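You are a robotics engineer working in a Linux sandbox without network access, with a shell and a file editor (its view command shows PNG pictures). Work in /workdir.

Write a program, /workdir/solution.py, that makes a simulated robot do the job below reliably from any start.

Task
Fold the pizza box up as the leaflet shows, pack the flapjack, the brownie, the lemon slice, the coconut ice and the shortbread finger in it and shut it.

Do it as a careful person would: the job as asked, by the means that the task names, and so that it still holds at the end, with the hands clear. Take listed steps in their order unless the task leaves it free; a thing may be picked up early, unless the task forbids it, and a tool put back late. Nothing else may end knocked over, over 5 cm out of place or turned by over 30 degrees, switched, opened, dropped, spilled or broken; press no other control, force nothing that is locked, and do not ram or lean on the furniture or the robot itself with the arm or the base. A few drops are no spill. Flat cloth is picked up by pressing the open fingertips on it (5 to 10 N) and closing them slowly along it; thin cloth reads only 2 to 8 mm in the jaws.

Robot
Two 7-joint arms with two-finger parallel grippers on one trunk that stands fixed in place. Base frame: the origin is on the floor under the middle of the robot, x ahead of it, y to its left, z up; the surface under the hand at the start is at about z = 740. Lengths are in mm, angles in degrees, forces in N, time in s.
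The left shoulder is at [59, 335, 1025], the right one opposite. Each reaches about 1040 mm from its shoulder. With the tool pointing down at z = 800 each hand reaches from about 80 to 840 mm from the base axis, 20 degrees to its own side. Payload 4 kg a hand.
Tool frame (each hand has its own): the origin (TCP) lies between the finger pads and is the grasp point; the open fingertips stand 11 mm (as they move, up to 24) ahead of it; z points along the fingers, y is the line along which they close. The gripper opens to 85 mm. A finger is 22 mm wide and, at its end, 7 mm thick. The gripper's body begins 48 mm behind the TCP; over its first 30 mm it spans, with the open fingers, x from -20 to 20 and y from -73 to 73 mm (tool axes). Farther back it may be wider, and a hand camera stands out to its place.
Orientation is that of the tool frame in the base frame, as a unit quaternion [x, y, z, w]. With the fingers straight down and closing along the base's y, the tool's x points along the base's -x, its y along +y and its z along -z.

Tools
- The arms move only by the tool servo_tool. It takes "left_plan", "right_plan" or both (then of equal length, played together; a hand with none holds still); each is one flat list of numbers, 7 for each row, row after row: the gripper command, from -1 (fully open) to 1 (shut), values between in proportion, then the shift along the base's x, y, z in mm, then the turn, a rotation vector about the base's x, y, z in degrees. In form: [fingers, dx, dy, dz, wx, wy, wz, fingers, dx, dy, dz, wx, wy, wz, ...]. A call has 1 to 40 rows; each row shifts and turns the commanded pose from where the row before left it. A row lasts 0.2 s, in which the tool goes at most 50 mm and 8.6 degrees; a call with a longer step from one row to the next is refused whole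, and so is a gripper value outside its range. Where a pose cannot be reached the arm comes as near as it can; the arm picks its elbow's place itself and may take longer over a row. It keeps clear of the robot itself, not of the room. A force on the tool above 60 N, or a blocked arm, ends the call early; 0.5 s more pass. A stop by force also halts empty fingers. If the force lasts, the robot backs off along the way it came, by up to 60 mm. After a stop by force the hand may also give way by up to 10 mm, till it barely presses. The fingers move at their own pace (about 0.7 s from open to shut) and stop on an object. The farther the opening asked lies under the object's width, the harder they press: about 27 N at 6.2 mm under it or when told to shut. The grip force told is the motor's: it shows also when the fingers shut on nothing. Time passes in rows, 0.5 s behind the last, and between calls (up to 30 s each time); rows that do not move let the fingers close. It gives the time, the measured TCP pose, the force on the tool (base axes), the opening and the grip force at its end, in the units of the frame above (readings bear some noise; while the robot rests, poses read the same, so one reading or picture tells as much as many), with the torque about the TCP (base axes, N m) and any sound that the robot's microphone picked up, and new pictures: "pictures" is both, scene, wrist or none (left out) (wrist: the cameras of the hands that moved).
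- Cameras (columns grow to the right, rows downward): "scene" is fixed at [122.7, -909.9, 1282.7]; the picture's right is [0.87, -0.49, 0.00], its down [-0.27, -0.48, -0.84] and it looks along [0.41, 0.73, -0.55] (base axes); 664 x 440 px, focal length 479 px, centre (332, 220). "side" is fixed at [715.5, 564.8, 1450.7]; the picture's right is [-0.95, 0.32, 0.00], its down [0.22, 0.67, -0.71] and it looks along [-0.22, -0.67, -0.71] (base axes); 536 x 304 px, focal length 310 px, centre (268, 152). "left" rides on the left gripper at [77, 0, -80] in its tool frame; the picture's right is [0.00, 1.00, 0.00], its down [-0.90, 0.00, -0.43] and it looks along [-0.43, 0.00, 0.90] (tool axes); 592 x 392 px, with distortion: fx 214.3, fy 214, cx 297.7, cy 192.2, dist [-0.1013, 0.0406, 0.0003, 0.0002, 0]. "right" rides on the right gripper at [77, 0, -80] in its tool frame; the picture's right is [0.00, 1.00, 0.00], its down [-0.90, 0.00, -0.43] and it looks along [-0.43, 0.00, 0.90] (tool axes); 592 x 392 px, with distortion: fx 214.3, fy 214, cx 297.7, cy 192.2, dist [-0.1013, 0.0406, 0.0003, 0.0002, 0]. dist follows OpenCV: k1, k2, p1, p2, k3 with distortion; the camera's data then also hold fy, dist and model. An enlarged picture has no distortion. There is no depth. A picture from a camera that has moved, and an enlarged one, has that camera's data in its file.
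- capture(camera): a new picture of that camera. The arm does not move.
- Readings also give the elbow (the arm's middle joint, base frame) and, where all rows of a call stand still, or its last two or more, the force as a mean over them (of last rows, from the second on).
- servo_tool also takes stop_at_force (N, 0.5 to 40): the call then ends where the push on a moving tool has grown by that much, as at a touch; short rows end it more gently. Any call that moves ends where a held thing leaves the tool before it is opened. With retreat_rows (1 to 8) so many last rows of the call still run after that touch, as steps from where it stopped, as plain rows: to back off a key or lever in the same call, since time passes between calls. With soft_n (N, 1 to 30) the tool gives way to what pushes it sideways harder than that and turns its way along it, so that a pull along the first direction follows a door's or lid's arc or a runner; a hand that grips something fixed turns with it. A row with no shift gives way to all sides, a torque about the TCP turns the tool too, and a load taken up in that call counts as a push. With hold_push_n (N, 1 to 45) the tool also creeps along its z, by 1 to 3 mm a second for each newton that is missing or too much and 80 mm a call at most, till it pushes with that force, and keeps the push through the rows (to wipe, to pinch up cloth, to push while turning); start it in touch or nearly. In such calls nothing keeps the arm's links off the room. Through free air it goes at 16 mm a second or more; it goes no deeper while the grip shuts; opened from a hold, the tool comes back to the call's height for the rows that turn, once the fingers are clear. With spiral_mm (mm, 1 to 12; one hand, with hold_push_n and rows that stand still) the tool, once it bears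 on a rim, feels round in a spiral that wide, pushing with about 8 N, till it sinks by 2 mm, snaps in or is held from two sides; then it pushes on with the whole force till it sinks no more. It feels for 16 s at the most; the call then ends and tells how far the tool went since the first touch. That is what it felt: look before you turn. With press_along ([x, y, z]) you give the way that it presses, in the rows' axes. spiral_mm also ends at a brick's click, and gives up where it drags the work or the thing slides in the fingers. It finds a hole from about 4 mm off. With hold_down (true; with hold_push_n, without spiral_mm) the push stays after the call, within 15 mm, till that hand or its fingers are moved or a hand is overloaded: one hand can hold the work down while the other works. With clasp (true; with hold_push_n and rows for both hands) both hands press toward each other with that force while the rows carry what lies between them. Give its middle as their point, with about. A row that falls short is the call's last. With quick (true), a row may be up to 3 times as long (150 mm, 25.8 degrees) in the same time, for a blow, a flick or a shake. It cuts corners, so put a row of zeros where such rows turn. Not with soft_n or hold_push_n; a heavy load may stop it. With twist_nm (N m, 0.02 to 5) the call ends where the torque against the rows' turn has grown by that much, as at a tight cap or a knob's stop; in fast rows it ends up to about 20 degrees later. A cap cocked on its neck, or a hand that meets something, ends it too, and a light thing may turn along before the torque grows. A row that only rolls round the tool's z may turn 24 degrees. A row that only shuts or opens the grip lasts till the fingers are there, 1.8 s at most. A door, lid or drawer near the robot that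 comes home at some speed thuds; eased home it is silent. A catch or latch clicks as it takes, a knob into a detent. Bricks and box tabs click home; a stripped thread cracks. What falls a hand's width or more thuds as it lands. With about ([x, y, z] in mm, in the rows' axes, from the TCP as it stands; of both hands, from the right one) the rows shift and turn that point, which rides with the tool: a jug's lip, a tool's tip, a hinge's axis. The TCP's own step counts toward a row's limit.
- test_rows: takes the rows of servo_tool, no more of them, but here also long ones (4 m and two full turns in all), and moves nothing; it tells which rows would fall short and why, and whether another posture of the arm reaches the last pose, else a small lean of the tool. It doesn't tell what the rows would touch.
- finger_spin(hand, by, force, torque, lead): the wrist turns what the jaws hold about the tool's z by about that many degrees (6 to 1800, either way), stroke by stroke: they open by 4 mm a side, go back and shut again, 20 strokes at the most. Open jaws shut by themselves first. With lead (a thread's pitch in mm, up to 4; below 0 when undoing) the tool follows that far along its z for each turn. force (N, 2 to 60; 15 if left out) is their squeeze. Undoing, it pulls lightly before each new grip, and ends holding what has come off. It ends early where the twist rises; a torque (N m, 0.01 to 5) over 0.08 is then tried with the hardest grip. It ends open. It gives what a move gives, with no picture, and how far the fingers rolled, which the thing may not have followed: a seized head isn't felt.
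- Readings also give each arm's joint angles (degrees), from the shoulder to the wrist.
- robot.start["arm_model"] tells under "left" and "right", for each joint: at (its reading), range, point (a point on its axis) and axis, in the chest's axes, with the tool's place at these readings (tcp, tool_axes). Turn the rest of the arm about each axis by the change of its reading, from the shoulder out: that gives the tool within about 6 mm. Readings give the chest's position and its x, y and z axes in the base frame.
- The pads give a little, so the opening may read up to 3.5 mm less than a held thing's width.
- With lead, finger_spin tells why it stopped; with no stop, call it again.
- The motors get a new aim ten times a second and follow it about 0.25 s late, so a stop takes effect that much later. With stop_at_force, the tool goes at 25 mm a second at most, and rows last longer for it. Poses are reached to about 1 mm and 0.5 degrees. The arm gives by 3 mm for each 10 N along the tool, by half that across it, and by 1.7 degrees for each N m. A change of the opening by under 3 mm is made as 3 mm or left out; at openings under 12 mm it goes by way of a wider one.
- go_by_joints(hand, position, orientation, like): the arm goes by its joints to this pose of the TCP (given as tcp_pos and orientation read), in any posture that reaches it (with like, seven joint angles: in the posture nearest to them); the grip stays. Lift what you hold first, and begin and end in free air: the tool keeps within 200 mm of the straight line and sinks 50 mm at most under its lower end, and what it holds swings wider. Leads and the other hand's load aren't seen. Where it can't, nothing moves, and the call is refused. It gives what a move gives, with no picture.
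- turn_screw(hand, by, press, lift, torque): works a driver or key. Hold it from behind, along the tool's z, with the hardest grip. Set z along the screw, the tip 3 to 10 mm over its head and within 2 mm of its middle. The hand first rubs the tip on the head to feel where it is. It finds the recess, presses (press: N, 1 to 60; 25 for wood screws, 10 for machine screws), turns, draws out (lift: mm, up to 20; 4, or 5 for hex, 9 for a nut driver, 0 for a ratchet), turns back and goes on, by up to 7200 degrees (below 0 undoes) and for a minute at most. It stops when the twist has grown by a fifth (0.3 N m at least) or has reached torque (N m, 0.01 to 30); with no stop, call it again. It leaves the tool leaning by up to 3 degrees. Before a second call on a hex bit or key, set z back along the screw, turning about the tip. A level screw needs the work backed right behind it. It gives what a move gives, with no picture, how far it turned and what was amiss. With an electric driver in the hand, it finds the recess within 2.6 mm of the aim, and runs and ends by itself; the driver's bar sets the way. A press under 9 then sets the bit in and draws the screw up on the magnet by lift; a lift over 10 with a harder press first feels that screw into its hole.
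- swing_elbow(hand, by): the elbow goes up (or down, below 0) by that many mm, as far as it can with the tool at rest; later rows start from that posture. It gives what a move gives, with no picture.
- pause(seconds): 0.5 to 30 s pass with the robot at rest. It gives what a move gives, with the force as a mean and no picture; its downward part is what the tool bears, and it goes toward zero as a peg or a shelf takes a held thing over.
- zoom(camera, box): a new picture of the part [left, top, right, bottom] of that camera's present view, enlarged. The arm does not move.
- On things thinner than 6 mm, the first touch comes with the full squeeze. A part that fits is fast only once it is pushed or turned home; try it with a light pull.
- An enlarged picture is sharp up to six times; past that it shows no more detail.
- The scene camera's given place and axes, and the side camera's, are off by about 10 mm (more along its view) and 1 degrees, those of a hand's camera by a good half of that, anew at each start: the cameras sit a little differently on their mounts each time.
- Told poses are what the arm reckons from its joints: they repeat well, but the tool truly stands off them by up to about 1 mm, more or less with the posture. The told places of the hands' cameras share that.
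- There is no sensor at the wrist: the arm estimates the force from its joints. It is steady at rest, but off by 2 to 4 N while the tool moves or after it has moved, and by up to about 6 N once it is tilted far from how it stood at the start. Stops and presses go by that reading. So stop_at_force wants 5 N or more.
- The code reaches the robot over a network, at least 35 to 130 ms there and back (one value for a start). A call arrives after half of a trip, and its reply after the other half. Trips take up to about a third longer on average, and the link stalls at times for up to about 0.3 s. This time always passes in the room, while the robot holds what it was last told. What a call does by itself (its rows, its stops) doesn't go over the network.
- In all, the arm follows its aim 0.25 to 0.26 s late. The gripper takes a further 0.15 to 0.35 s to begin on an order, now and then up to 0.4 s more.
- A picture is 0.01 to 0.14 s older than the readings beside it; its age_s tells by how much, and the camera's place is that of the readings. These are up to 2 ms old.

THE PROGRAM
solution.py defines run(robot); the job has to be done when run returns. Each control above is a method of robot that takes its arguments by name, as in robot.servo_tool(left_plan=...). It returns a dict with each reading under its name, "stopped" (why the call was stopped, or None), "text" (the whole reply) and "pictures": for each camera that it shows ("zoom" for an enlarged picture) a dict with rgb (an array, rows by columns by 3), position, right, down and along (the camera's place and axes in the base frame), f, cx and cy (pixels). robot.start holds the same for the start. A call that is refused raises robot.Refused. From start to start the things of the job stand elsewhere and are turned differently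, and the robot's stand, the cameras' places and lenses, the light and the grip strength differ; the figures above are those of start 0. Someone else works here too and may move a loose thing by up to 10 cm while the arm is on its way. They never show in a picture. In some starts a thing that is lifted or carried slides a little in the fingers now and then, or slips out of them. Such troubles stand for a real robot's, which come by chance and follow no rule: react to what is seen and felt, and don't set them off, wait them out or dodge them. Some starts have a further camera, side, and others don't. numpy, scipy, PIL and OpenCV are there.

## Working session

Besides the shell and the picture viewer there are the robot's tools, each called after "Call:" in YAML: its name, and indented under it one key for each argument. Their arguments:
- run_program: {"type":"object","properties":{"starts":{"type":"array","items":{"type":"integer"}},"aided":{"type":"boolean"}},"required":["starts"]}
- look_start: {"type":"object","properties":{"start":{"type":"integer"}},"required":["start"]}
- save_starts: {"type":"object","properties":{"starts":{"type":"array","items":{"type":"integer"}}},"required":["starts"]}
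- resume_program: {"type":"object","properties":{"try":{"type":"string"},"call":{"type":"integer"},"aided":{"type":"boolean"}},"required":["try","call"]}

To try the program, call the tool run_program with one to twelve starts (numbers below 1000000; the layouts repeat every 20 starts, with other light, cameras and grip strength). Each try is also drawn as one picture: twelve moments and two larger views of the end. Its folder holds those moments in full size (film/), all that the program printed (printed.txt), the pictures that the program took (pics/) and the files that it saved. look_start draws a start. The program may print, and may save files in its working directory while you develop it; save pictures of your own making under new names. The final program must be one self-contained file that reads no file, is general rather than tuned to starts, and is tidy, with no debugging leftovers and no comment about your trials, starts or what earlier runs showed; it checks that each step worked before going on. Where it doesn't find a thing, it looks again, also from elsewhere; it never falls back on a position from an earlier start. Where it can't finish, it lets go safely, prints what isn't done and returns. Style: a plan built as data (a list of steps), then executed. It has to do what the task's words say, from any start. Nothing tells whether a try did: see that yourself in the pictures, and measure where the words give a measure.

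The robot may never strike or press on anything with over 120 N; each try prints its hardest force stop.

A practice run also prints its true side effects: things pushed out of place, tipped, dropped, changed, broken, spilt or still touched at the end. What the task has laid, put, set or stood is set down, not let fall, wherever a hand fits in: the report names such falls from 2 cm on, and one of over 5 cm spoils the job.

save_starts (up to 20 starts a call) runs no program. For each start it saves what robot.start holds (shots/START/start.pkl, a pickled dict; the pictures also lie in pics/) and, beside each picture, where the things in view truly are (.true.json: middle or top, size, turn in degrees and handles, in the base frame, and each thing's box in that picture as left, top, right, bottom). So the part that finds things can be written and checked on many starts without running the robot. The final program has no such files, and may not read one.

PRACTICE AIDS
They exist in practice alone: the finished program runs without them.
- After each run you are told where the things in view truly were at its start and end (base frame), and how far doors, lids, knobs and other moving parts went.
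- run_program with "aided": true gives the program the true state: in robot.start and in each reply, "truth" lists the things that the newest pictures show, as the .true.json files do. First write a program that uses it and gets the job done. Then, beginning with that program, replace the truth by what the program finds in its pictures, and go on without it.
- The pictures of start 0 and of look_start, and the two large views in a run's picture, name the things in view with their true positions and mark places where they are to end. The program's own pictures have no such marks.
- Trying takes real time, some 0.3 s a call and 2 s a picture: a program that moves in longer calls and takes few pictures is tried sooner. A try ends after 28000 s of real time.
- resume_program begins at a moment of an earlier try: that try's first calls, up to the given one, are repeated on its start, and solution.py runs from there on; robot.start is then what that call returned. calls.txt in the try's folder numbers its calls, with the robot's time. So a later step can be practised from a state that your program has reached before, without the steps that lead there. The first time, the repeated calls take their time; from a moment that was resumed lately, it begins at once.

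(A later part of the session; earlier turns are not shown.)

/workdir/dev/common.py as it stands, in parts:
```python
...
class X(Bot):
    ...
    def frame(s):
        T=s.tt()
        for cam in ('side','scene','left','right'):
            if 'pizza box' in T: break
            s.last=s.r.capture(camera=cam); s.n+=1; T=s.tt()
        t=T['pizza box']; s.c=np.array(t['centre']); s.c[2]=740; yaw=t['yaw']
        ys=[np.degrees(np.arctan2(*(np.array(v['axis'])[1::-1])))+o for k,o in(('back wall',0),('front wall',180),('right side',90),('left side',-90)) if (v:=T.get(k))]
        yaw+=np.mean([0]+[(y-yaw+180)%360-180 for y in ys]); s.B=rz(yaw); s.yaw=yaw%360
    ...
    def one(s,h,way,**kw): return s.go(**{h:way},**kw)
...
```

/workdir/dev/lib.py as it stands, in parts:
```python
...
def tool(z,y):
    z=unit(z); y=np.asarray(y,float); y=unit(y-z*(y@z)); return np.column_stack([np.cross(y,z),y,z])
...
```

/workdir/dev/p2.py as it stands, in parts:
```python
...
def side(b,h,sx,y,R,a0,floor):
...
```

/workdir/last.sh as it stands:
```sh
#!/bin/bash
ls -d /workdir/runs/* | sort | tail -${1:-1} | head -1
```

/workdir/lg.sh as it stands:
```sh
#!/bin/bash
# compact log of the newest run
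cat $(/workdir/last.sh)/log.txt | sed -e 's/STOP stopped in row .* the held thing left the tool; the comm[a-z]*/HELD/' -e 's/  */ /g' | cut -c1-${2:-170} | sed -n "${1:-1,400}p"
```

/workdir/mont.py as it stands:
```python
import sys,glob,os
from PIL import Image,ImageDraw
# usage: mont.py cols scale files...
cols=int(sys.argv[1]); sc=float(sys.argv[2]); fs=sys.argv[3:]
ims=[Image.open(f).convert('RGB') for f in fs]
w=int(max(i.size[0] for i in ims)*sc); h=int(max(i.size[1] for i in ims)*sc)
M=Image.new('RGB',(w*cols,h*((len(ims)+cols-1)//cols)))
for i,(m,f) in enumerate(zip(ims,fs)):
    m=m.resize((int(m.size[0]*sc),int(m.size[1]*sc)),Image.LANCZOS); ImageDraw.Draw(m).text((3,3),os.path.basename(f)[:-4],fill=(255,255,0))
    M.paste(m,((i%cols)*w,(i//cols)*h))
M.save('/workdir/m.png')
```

```bash
cd /workdir; ./lg.sh 1,200 200; d=$(./last.sh); python3 mont.py 2 1 $d/c1.png $d/c120.png $d/c150.png $d/c9.png
```

```text
[2] hold l e=7.0/0 F=[ 1.6 -0.4 11.3] w=0 box 432,-202,741/178/0 FL=103
[3] pre r e=1.2/0 F=[-1.2 0.2 0.3] w=0 box 432,-202,741/178/0 LID=-2 FL=103
[4] raise r e=1.2/0 F=[-1.1 1.7 0. ] w=0 box 432,-202,741/178/0 LW=53 LID=24 FL=103
[5] morph r e=1.3/0 F=[-0.2 0.8 0. ] w=39 box 432,-202,741/178/0 LW=53 LID=25 FL=103
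 see box 432,-202,741/178/0 LW=53 LID=24 FL=103
MARK 7
[8] leave l e=5.0/1 F=[0.8 1. 0.6] w=0 box 432,-202,741/178/0 LW=53 LID=24 FL=103
 see box 432,-202,741/178/0 LW=53 LID=24 FL=103
[10] join l e=1.0/0 F=[0.4 2.7 1.4] w=39 box 432,-201,741/178/0 BW=91 LW=53 LID=24 FL=103 RW=54
 see box 432,-201,741/178/0 BW=91 LW=53 LID=24 FL=103 RW=54
[13] sweep 120 l e=4.2/1 F=[7.1 1.3 0.9] w=35 
[13] sweep 120 r e=3.7/1 F=[-6.1 0.2 0.1] w=33 box 432,-201,741/178/0 BW=91 LW=90 LID=29 FL=103 RW=90
 see box 432,-201,741/178/0 BW=91 LW=90 LID=29 FL=103 RW=90
[16] sweep 138 l e=4.2/1 F=[6.5 0.7 3.1] w=35 
[16] sweep 138 r e=2.8/0 F=[-6.3 2.5 0.1] w=33 box 431,-202,741/177/0 LW=91 LID=47 FL=103 RW=92
 see box 431,-202,741/177/0 LW=91 LID=47 FL=103 RW=92
[18] sweep 150 l e=4.3/1 F=[5.5 1.2 3.9] w=34 
[18] sweep 150 r e=2.7/0 F=[-5.7 0.9 -1.3] w=33 box 430,-203,741/177/0 LW=90 LID=59 FL=103 RW=91
 see box 430,-203,741/177/0 LW=90 LID=59 FL=103 RW=91
[21] sweep 170 l e=0.8/0 F=[-0.5 2.9 2.7] w=38 
[21] sweep 170 r e=0.7/0 F=[ 0.3 0.7 -0.7] w=38 box 431,-202,741/177/0 LW=88 LID=78 FL=103 RW=88
 see box 431,-202,741/177/0 LW=88 LID=78 FL=103 RW=88
[23] sweep 182 l e=1.3/0 F=[-1.4 0.9 3.6] w=38 
[23] sweep 182 r e=1.5/0 F=[ 0.4 0.5 -0.6] w=38 box 431,-202,741/177/0 LW=88 LID=90 FL=103 RW=88
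 see box 431,-202,741/177/0 LW=88 LID=90 FL=103 RW=88
[25] away l e=1.0/0 F=[1.5 1.9 2.1] w=38 
[25] away r e=1.4/0 F=[-0.2 1.4 -0.9] w=38 box 431,-202,741/177/0 LW=88 LID=90 FL=103 RW=88
 see box 431,-202,741/177/0 LW=88 LID=90 FL=103 RW=88
 see box 431,-202,741/177/0 LW=88 LID=90 FL=103 RW=88
 see box 431,-202,741/177/0 LW=88 LID=90 FL=103 RW=88
```

```bash
cd /workdir
mkdir -p keep; cp dev/*.py keep/
```

```text
(no output)
```

View /workdir/m.png

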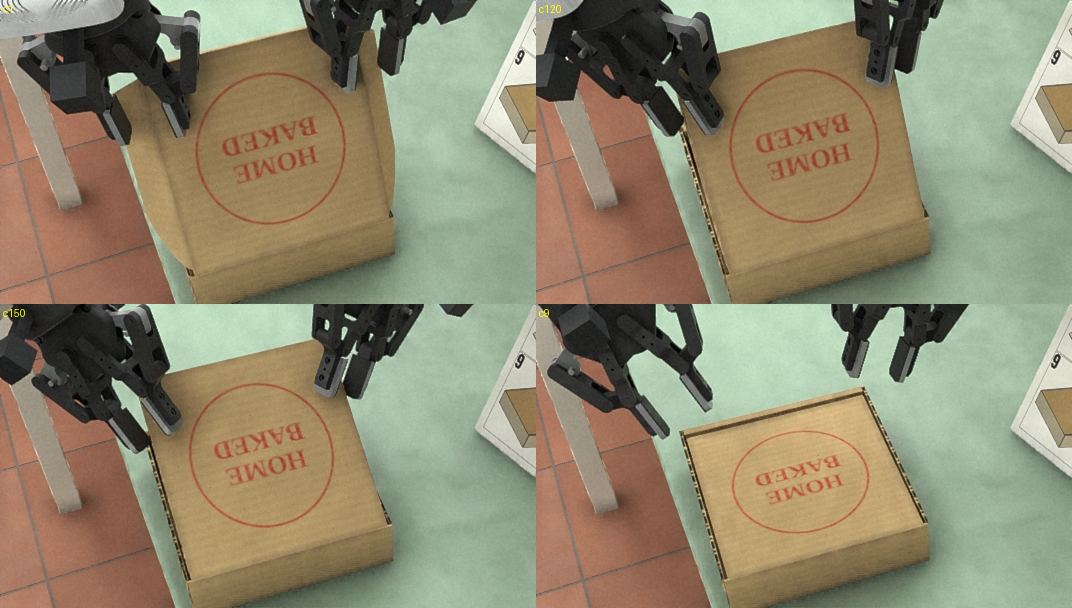

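```bash
cd /workdir; mkdir -p src; cat > src/a_base.py <<'E'
"""Fold a pizza box, pack five cakes in it and shut it.

The job is the list PLAN at the end of this file. Each step has an action and a check; a step whose
check fails is repeated. Everything is located with the two hand cameras, by fitting a hinged model
of the card to its outline against the table top.

Box frame: the origin is on the table under the middle of the base, +y points to the lid, +x to the
box's right side. The box is folded with its right side towards the robot, where flaps can hang over
the table's edge and a finger can get under them. Lengths are in mm, angles in degrees.
"""
import itertools
import re
from dataclasses import dataclass, field, replace
from typing import Callable

import cv2
import numpy as np
from scipy.spatial.transform import Rotation

TABLE = 740.0
SHOULDERS = {"left": (59.0, 335.0, 1025.0), "right": (59.0, -335.0, 1025.0)}
WRIST_BACK = 309.0  # from the TCP back to the wrist's centre


class Failed(Exception):
    """Something could not be done or found."""


# ---------------------------------------------------------------------------------------------
# Geometry
# ---------------------------------------------------------------------------------------------

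def vec(*values):
    return np.array(values, float)


UP = vec(0, 0, 1)


def unit(v):
    v = np.asarray(v, float)
    return v / np.linalg.norm(v)


def cos(degrees):
    return np.cos(np.radians(degrees))


def sin(degrees):
    return np.sin(np.radians(degrees))


def bearing(v):
    return float(np.degrees(np.arctan2(v[1], v[0])))


def wrap(degrees, period=360):
    return (degrees + period / 2) % period - period / 2


def turn(rotation_vector):
    return Rotation.from_rotvec(rotation_vector, degrees=True).as_matrix()


def spin(degrees):
    return turn(UP * degrees)


def turn_between(first, second):
    return Rotation.from_matrix(second @ first.T).as_rotvec(degrees=True)


def steps(start, end, size=8):
    """Evenly spaced values from start to end, at most `size` apart."""
    return list(np.linspace(start, end, int(np.ceil(abs(end - start) / size)) + 1))


def tilt_towards(axis):
    """The rotation vector that brings a downward tool axis onto `axis`."""
    normal = np.cross(-UP, axis)
    size = np.linalg.norm(normal)
    return normal / size * np.degrees(np.arctan2(size, -axis[2])) if size > 1e-9 else normal


def tool_axes(tilt, azimuth):
    """A downward tool with its camera towards `azimuth`, tilted by a rotation vector."""
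    return turn(tilt) @ spin(azimuth) @ np.diag([1.0, -1.0, -1.0])


def leaning(lean_x, lean_y, azimuth):
    """A downward tool whose wrist leans by these tangents."""
    return tool_axes(tilt_towards(unit([-lean_x, -lean_y, -1])), azimuth)


def tip_length(width):
    """How far the fingertips stand ahead of the TCP at this opening."""
    return float(np.interp(width, [0, 20, 40, 60, 70, 85], [24, 23.8, 22.3, 19, 16.5, 11]))


# ---------------------------------------------------------------------------------------------
# Arms
# ---------------------------------------------------------------------------------------------

@dataclass
class Pose:
    """A waypoint of the TCP. What is None stays as it is; it takes at least `rows` rows."""
    place: np.ndarray = None
    axes: np.ndarray = None
    width: float = None
    rows: int = 1

    def shifted(self, by):
        return replace(self, place=self.place + by)

    def slow(self, rows):
        return replace(self, rows=rows)


class Hand:
    """One arm: its commanded pose, its newest readings and its ways of moving."""

    def __init__(self, robot, name):
        self.robot, self.name = robot, name
        self.reply = robot.start
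        self.width = self.read("width")
        self.holding = False
        self.sync()

    def read(self, reading):
        return np.array(self.reply[f"{self.name}_{reading}"], float)

    def sync(self):
        """Take the measured pose as the commanded one."""
        self.place = self.read("tcp_pos")
        self.axes = Rotation.from_quat(self.read("orientation")).as_matrix()

    def move(self, *path, **options):
        return move_hands({self: path}, **options)

    def grip(self, width, rows=3):
        self.move(Pose(width=width), Pose(rows=rows))

    def press(self, force, rows=4):
        """Push down with this force, and go on pushing until the hand is next moved."""
        reply = self.move(Pose(rows=rows), hold_push_n=force, hold_down=True, press_along=[0, 0, -1])
        self.holding = True
        return reply

    def let_go(self, way=(0, 0, 40), width=None):
        """End a push. The commanded pose lay inside the work, so it is read anew in free air."""
        if self.holding:
            self.move(Pose(self.place + way, width=width, rows=3), slack=45)
            self.sync()
            self.holding = False

    def roll(self, place, axes):
        """The camera's azimuth, unwrapped so that the last joint's stop is never crossed."""
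        tilt = tilt_towards(axes[:, 2])
        azimuth = bearing(turn(-tilt) @ axes[:, 0])
        shoulder = bearing(SHOULDERS[self.name] - (place - WRIST_BACK * axes[:, 2])) % 360
        first = shoulder - 14 if self.name == "left" else shoulder - 338
        return first + (azimuth - first) % 360

    def travel(self, pose, height=130):
        """Rise to `height` over the table, cross over while turning, and come down on `pose`."""
        self.let_go()
        start, end = self.place.copy(), pose.place.copy()
        start[2], end[2] = max(start[2], TABLE + height), max(end[2], TABLE + height)
        tilts = tilt_towards(self.axes[:, 2]), tilt_towards(pose.axes[:, 2])
        rolls = self.roll(start, self.axes), self.roll(end, pose.axes)
        swing = np.hypot(rolls[1] - rolls[0], np.linalg.norm(tilts[1] - tilts[0]))
        count = int(np.ceil(max(swing / 7.5, np.linalg.norm(end - start) / 44, 1)))
        path = [Pose(start)]
        for t in np.arange(1, count + 1) / count:
            axes = tool_axes(tilts[0] + (tilts[1] - tilts[0]) * t, rolls[0] + (rolls[1] - rolls[0]) * t)
            path.append(Pose(start + (end - start) * t, axes, pose.width))
        self.move(*path, pose)
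        if np.linalg.norm(self.read("tcp_pos") - self.place) > 3:
            self.sync()
            self.move(pose)


def plan_rows(paths, step):
    """Rows for each hand, all in time with each other, and the waypoint that each row heads for."""
    rows, heading = {hand: [] for hand in paths}, []
    ends = {hand: Pose(hand.place, hand.axes, hand.width) for hand in paths}
    for index, poses in enumerate(zip(*paths.values())):
        legs, count = {}, 1
        for hand, pose in zip(paths, poses):
            old = ends[hand]
            new = ends[hand] = Pose(old.place if pose.place is None else pose.place,
                                    old.axes if pose.axes is None else pose.axes,
                                    old.width if pose.width is None else pose.width)
            shift, rotation = legs[hand] = new.place - old.place, turn_between(old.axes, new.axes)
            needed = max(np.linalg.norm(shift) / step, np.linalg.norm(rotation) / 8)
            count = max(count, pose.rows, int(np.ceil(needed)))
        for hand, (shift, rotation) in legs.items():
            fingers = np.clip(1 - 2 * ends[hand].width / 85, -1, 1)
            rows[hand] += [[fingers, *(shift / count), *(rotation / count)]] * count
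        heading += [index] * count
    return rows, heading, ends


def move_hands(paths, step=45, slack=25, **options):
    """Take hands along paths of equally many waypoints. Returns the last reply."""
    robot = next(iter(paths)).robot
    for _ in range(8):
        rows, heading, ends = plan_rows(paths, step)
        for first in range(0, len(heading), 40):
            plans = {f"{hand.name}_plan": np.ravel(rows[hand][first:first + 40]).tolist() for hand in paths}
            reply = robot.servo_tool(**plans, **options)
            if reply["stopped"]:
                break
        for hand, end in ends.items():
            hand.reply, hand.place, hand.axes, hand.width = reply, end.place, end.axes, end.width
            if reply["stopped"] or "hold_push_n" in options:
                hand.sync()
        if not reply["stopped"]:
            break
        if "held thing" not in reply["stopped"]:
            raise Failed(reply["stopped"])
        if options:
            return reply
        # Open fingers that come off the card count as a lost load; the way is simply taken up again.
        row = re.search(r"row (\d+)", reply["stopped"])
        reached = heading[min(first + int(row.group(1)) - 1, len(heading) - 1)] if row else heading[-1]
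        paths = {hand: [*path[reached:], ends[hand]] for hand, path in paths.items()}
    for hand, end in ends.items():
        if np.linalg.norm(hand.read("tcp_pos") - end.place) > slack:
            hand.sync()
            raise Failed(f"the {hand.name} hand fell short of its goal")
    return reply
E
cat > src/b_box.py <<'E'


# ---------------------------------------------------------------------------------------------
# The box
# ---------------------------------------------------------------------------------------------

CARD = 3.0  # thickness
HINGE = CARD / 2  # height of a crease that lies on the table
SIDE_X, EAR_Y, WALL_Y, LID_Y, WING_X, FLAP_Y = 91.5, 93.5, 96.5, 146.0, 86.5, 328.0
WALL, WING, FLAP = 49.0, 41.5, 41.0  # how far these reach from their creases


@dataclass(frozen=True)
class Panel:
    """A rigid part of the blank: its outline when flat, and the crease that joins it to its parent."""
    parent: str
    crease: tuple  # a point on the crease
    outward: tuple  # across the crease, into this panel
    outline: tuple


def symmetric(*half):
    return half + tuple((-x, y) for x, y in reversed(half))


def make_panels():
    front = symmetric((94, -96.5), (94, -145))
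    panels = {
        "base": Panel("", (0, 0), (0, -1), symmetric((91.5, 96.5), (91.5, -96.5))),
        "front wall": Panel("base", (0, -WALL_Y), (0, -1), front),
        "wall top": Panel("front wall", (0, -145), (0, -1), symmetric((90, -145), (90, -151.5))),
        "inner wall": Panel("wall top", (0, -151.5), (0, -1), symmetric(
            (90, -151.5), (86.5, -198), (67, -198), (66, -201), (36, -201), (35, -198))),
        "back wall": Panel("base", (0, WALL_Y), (0, 1), symmetric((93, WALL_Y), (93, LID_Y))),
        "lid": Panel("back wall", (0, LID_Y), (0, 1), symmetric((88.5, LID_Y), (88.5, FLAP_Y))),
        "lid flap": Panel("lid", (0, FLAP_Y), (0, 1), symmetric((83, FLAP_Y), (72, FLAP_Y + FLAP))),
    }
    right_hand_parts = {
        "side": Panel("base", (SIDE_X, 0), (1, 0),
                      ((SIDE_X, -EAR_Y), (140.5, -EAR_Y), (140.5, EAR_Y), (SIDE_X, EAR_Y))),
        "front ear": Panel("side", (0, -EAR_Y), (0, -1),
                           ((95, -EAR_Y), (138.5, -EAR_Y), (138.5, -135), (128, -153), (95, -153))),
        "back ear": Panel("side", (0, EAR_Y), (0, 1),
                          ((95, EAR_Y), (138.5, EAR_Y), (138.5, 133), (128, 150), (95, 150))),
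        "lid wing": Panel("lid", (WING_X, 0), (1, 0),
                          ((WING_X, 153), (102, 156), (116, 165), (125, 179), (128, 196), (128, 306), (WING_X, 322))),
    }
    for (hand, sign), (name, panel) in itertools.product((("right", 1), ("left", -1)), right_hand_parts.items()):
        crease, outward, *outline = [(sign * x, y) for x, y in (panel.crease, panel.outward, *panel.outline)]
        parent = f"{hand} side" if panel.parent == "side" else panel.parent
        panels[f"{hand} {name}"] = Panel(parent, crease, outward, tuple(outline))
    return panels


PANELS = make_panels()


@dataclass
class Box:
    """Where the box is and how far its creases are bent, with a doubt (in degrees) for each.

    The angle of "base" is how far the tray is tipped up about its back crease. That of the back
    wall is taken from the table, all others from the parent panel."""
    x: float
    y: float
    yaw: float
    angles: dict = field(default_factory=lambda: dict.fromkeys(PANELS, 0.0))
    doubts: dict = field(default_factory=dict)

    def expect(self, name, angle, doubt):
        self.angles[name], self.doubts[name] = float(angle), doubt

    def vector(self, *v):
        return spin(self.yaw) @ vec(*v)

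    def point(self, *p):
        return vec(self.x, self.y, TABLE) + self.vector(*p)

    def local(self, point):
        return spin(-self.yaw) @ (point - self.point(0, 0, 0))

    def tip(self, point, tool, width=0, rows=1, contact=None):
        """The pose that has the fingertips' middle (or the tool point `contact`) at a point of the box frame."""
        axes = spin(self.yaw) @ tool
        contact = vec(0, 0, tip_length(width)) if contact is None else contact
        return Pose(self.point(*point) - axes @ contact, axes, width, rows)

    def frames(self):
        """For each panel the rotation and shift that take its flat outline to the base frame."""
        table = spin(self.yaw), self.point(0, 0, HINGE)
        frames = {}
        for name, panel in PANELS.items():
            axes, origin = table if name in ("base", "back wall") else frames[panel.parent]
            crease = vec(0, WALL_Y, 0) if name == "base" else vec(*panel.crease, 0)
            bend = turn(np.cross(vec(*panel.outward, 0), UP) * self.angles[name])
            frames[name] = axes @ bend, origin + axes @ (crease - bend @ crease)
        return frames

    def swing(self, crease, outward, length, tool, angles, bite):
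        """Poses of the shut fingers that push a flap to these angles from its outer face.

        While the flap is flatter than the fingers, its edge rides on them, `bite` behind their tip;
        from there on their tip presses on it, `bite` inside its edge."""
        crease, outward = vec(*crease), vec(*outward, 0)
        slope = np.degrees(np.arctan2(-tool[2, 2], -tool[:, 2] @ outward))

        def along(angle):
            return outward * cos(angle) + UP * sin(angle)

        poses = []
        for angle in angles:
            face = max(angle, slope)
            push = tool.T @ along(face + (96 if angle < slope + 6 else 90))
            corner = vec(9 * np.clip(12 * push[0], -1, 1), 5 * np.clip(12 * push[1], -1, 1), 22) + 2 * push
            point = crease + length * along(angle) - bite * along(face) + HINGE * along(face - 90)
            poses.append(self.tip(point, tool, contact=corner))
        return poses


def tip_drop(axes, width):
    """How far the lowest corner of the fingertips lies under their middle."""
    return 9 * abs(axes[2, 0]) + (width / 2 + 5) * abs(axes[2, 1])


def above_table(poses):
    """These poses, raised where a fingertip would touch the table."""
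    floors = [TABLE + 2 + tip_drop(pose.axes, 0) - tip_length(0) * pose.axes[2, 2] for pose in poses]
    return [pose.shifted(UP * max(floor - pose.place[2], 0)) for pose, floor in zip(poses, floors)]
E
python3 - <<'E'
import pickle
for s in (0,4,6,12,18):
    d=pickle.load(open(f'/workdir/shots/{s}/start.pkl','rb')); print(s,d['left_tcp_pos'],d['right_tcp_pos'],d['left_orientation'],d['right_joint angles'],list(d['pictures']), d['pictures']['left']['rgb'].shape, d['pictures']['left']['f'], d['chest position'])
print([k for k in d['pictures']['left']])
E
grep -h -o "stopped in row.*" runs/*/log.txt | sort | uniq -c | sort -rn | head -3 | cut -c1-200; grep -rh "held thing" runs/027_start12/ --include=*.txt | head -2
```

```text
0 [499.0, 214.7, 1003.7] [487.0, -241.5, 1051.7] [0.0, 1.0, 0.0, 0.0] [-27.9, 30.6, -65.5, 82.7, 27.8, 84.2, 142.8] ['scene', 'right', 'left', 'side'] (392, 592, 3) 214.3 [-0.0, -0.1, 1024.8]
4 [450.8, 89.6, 1046.0] [507.2, -382.1, 985.6] [0.0, 1.0, 0.0, 0.0] [37.2, 37.1, 74.7, 91.7, -36.4, 79.4, -138.4] ['scene', 'right', 'left', 'side'] (392, 592, 3) 214.3 [0.0, 0.1, 1024.7]
6 [539.0, 320.8, 985.8] [507.3, -193.2, 1027.8] [0.0, 1.0, 0.0, 0.001] [-13.3, 31.0, -50.7, 79.8, 23.8, 80.3, 142.7] ['scene', 'right', 'left', 'side'] (392, 592, 3) 214.3 [-0.1, -0.0, 1024.7]
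12 [426.1, 172.4, 1067.8] [457.4, -293.3, 1037.9] [-0.001, 1.0, 0.0, 0.0] [-44.2, 37.7, -86.1, 91.2, 37.7, 86.6, 136.5] ['scene', 'right', 'left', 'side'] (392, 592, 3) 214.3 [0.0, 0.1, 1024.7]
18 [525.4, 341.9, 994.5] [440.9, -130.3, 1069.9] [0.001, 1.0, 0.0, 0.0] [-0.2, 21.1, -40.7, 81.4, 13.7, 82.5, 139.6] ['scene', 'right', 'left', 'side'] (392, 592, 3) 214.3 [-0.2, 0.0, 1024.7]
['position', 'right', 'down', 'along', 'f', 'cx', 'cy', 'fy', 'dist', 'model', 'age_s', 'rgb']
      2 stopped in row 2 (right hand): the held thing left the tool; the comma  box 430,-241,742/180/0 
      1 stopped in row 4 (left hand): the held thing left the tool; the comman  box 363,-272,759/-179/10 BW=20 LB=80 LW=88 LS=84 LID=-2 FL=97 RB=80 RW=89 RS=83
      1 stopped in row 3 (right hand): the held thing left the tool; the comma  box 459,-238,741/174/0 BW=1 LB=1 LS=19 LID=-1 RB=1
```

```bash
cd /workdir && ls -la . src dev keep
```

```text
.:
total 21320
drwxr-xr-x  9 agent agent    4096 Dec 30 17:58 .
drwxr-xr-x 22 root  root     4096 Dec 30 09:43 ..
drwxr-xr-x  2 agent agent    4096 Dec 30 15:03 dev
drwxr-xr-x  2 agent agent    4096 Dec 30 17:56 keep
-rwxr-xr-x  1 agent agent      67 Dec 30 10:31 last.sh
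-rwxr-xr-x  1 agent agent     222 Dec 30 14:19 lg.sh
-rw-r--r--  1 agent agent  980498 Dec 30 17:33 m.png
-rw-r--r--  1 agent agent 3062967 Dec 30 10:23 m_left0.png
-rw-r--r--  1 agent agent 3054270 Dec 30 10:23 m_left1.png
-rw-r--r--  1 agent agent 2994229 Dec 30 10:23 m_right0.png
-rw-r--r--  1 agent agent 2997400 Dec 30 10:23 m_right1.png
-rw-r--r--  1 agent agent 4404524 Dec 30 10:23 m_scene0.png
-rw-r--r--  1 agent agent 4232948 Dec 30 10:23 m_scene1.png
-rwxr-xr-x  1 agent agent     111 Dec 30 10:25 mk.sh
-rw-r--r--  1 agent agent     575 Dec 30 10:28 mont.py
drwxr-xr-x  2 agent agent    4096 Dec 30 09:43 pics
drwxr-xr-x 36 agent agent    4096 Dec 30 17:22 runs
drwxr-xr-x 22 agent agent    4096 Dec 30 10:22 shots
-rw-r--r--  1 agent agent   23044 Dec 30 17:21 solution.py
drwxr-xr-x  2 agent agent    4096 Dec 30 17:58 src
drwxr-xr-x  3 agent agent    4096 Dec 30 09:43 start0
-rw-r--r--  1 agent agent     902 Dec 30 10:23 summ.py

dev:
total 96
drwxr-xr-x 2 agent agent 4096 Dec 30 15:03 .
drwxr-xr-x 9 agent agent 4096 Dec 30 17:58 ..
-rw-r--r-- 1 agent agent 4571 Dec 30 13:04 common.py
-rw-r--r-- 1 agent agent 1044 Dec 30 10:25 e1.py
-rw-r--r-- 1 agent agent 1016 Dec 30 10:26 e2.py
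-rw-r--r-- 1 agent agent 1477 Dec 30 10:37 e3.py
-rw-r--r-- 1 agent agent 1011 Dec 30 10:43 e4.py
-rw-r--r-- 1 agent agent 1108 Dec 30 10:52 e5.py
-rw-r--r-- 1 agent agent 1485 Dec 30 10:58 k1.py
-rw-r--r-- 1 agent agent 1286 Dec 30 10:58 kin.py
-rw-r--r-- 1 agent agent 4697 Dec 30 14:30 lib.py
-rw-r--r-- 1 agent agent 1009 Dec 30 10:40 o2.py
-rw-r--r-- 1 agent agent  747 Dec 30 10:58 o3.py
-rw-r--r-- 1 agent agent  742 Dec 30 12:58 o4.py
-rw-r--r-- 1 agent agent 1017 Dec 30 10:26 ortho.py
-rw-r--r-- 1 agent agent 1741 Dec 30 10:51 p1.py
-rw-r--r-- 1 agent agent 2811 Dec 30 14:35 p2.py
-rw-r--r-- 1 agent agent 2046 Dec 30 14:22 p3.py
-rw-r--r-- 1 agent agent 3403 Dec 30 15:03 p4.py
-rw-r--r-- 1 agent agent 1340 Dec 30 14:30 p5.py
-rw-r--r-- 1 agent agent 3995 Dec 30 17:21 p6.py
-rw-r--r-- 1 agent agent  181 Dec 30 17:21 r.py

keep:
total 96
drwxr-xr-x 2 agent agent 4096 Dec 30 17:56 .
drwxr-xr-x 9 agent agent 4096 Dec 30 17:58 ..
-rw-r--r-- 1 agent agent 4571 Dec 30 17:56 common.py
-rw-r--r-- 1 agent agent 1044 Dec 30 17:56 e1.py
-rw-r--r-- 1 agent agent 1016 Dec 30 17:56 e2.py
-rw-r--r-- 1 agent agent 1477 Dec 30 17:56 e3.py
-rw-r--r-- 1 agent agent 1011 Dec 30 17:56 e4.py
-rw-r--r-- 1 agent agent 1108 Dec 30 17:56 e5.py
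-rw-r--r-- 1 agent agent 1485 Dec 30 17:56 k1.py
-rw-r--r-- 1 agent agent 1286 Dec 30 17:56 kin.py
-rw-r--r-- 1 agent agent 4697 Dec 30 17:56 lib.py
-rw-r--r-- 1 agent agent 1009 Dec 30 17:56 o2.py
-rw-r--r-- 1 agent agent  747 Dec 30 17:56 o3.py
-rw-r--r-- 1 agent agent  742 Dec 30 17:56 o4.py
-rw-r--r-- 1 agent agent 1017 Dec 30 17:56 ortho.py
-rw-r--r-- 1 agent agent 1741 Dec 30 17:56 p1.py
-rw-r--r-- 1 agent agent 2811 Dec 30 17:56 p2.py
-rw-r--r-- 1 agent agent 2046 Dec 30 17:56 p3.py
-rw-r--r-- 1 agent agent 3403 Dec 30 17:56 p4.py
-rw-r--r-- 1 agent agent 1340 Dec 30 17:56 p5.py
-rw-r--r-- 1 agent agent 3995 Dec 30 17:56 p6.py
-rw-r--r-- 1 agent agent  181 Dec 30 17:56 r.py

src:
total 28
drwxr-xr-x 2 agent agent 4096 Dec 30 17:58 .
drwxr-xr-x 9 agent agent 4096 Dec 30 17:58 ..
-rw-r--r-- 1 agent agent 8996 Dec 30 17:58 a_base.py
-rw-r--r-- 1 agent agent 5946 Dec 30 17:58 b_box.py
```

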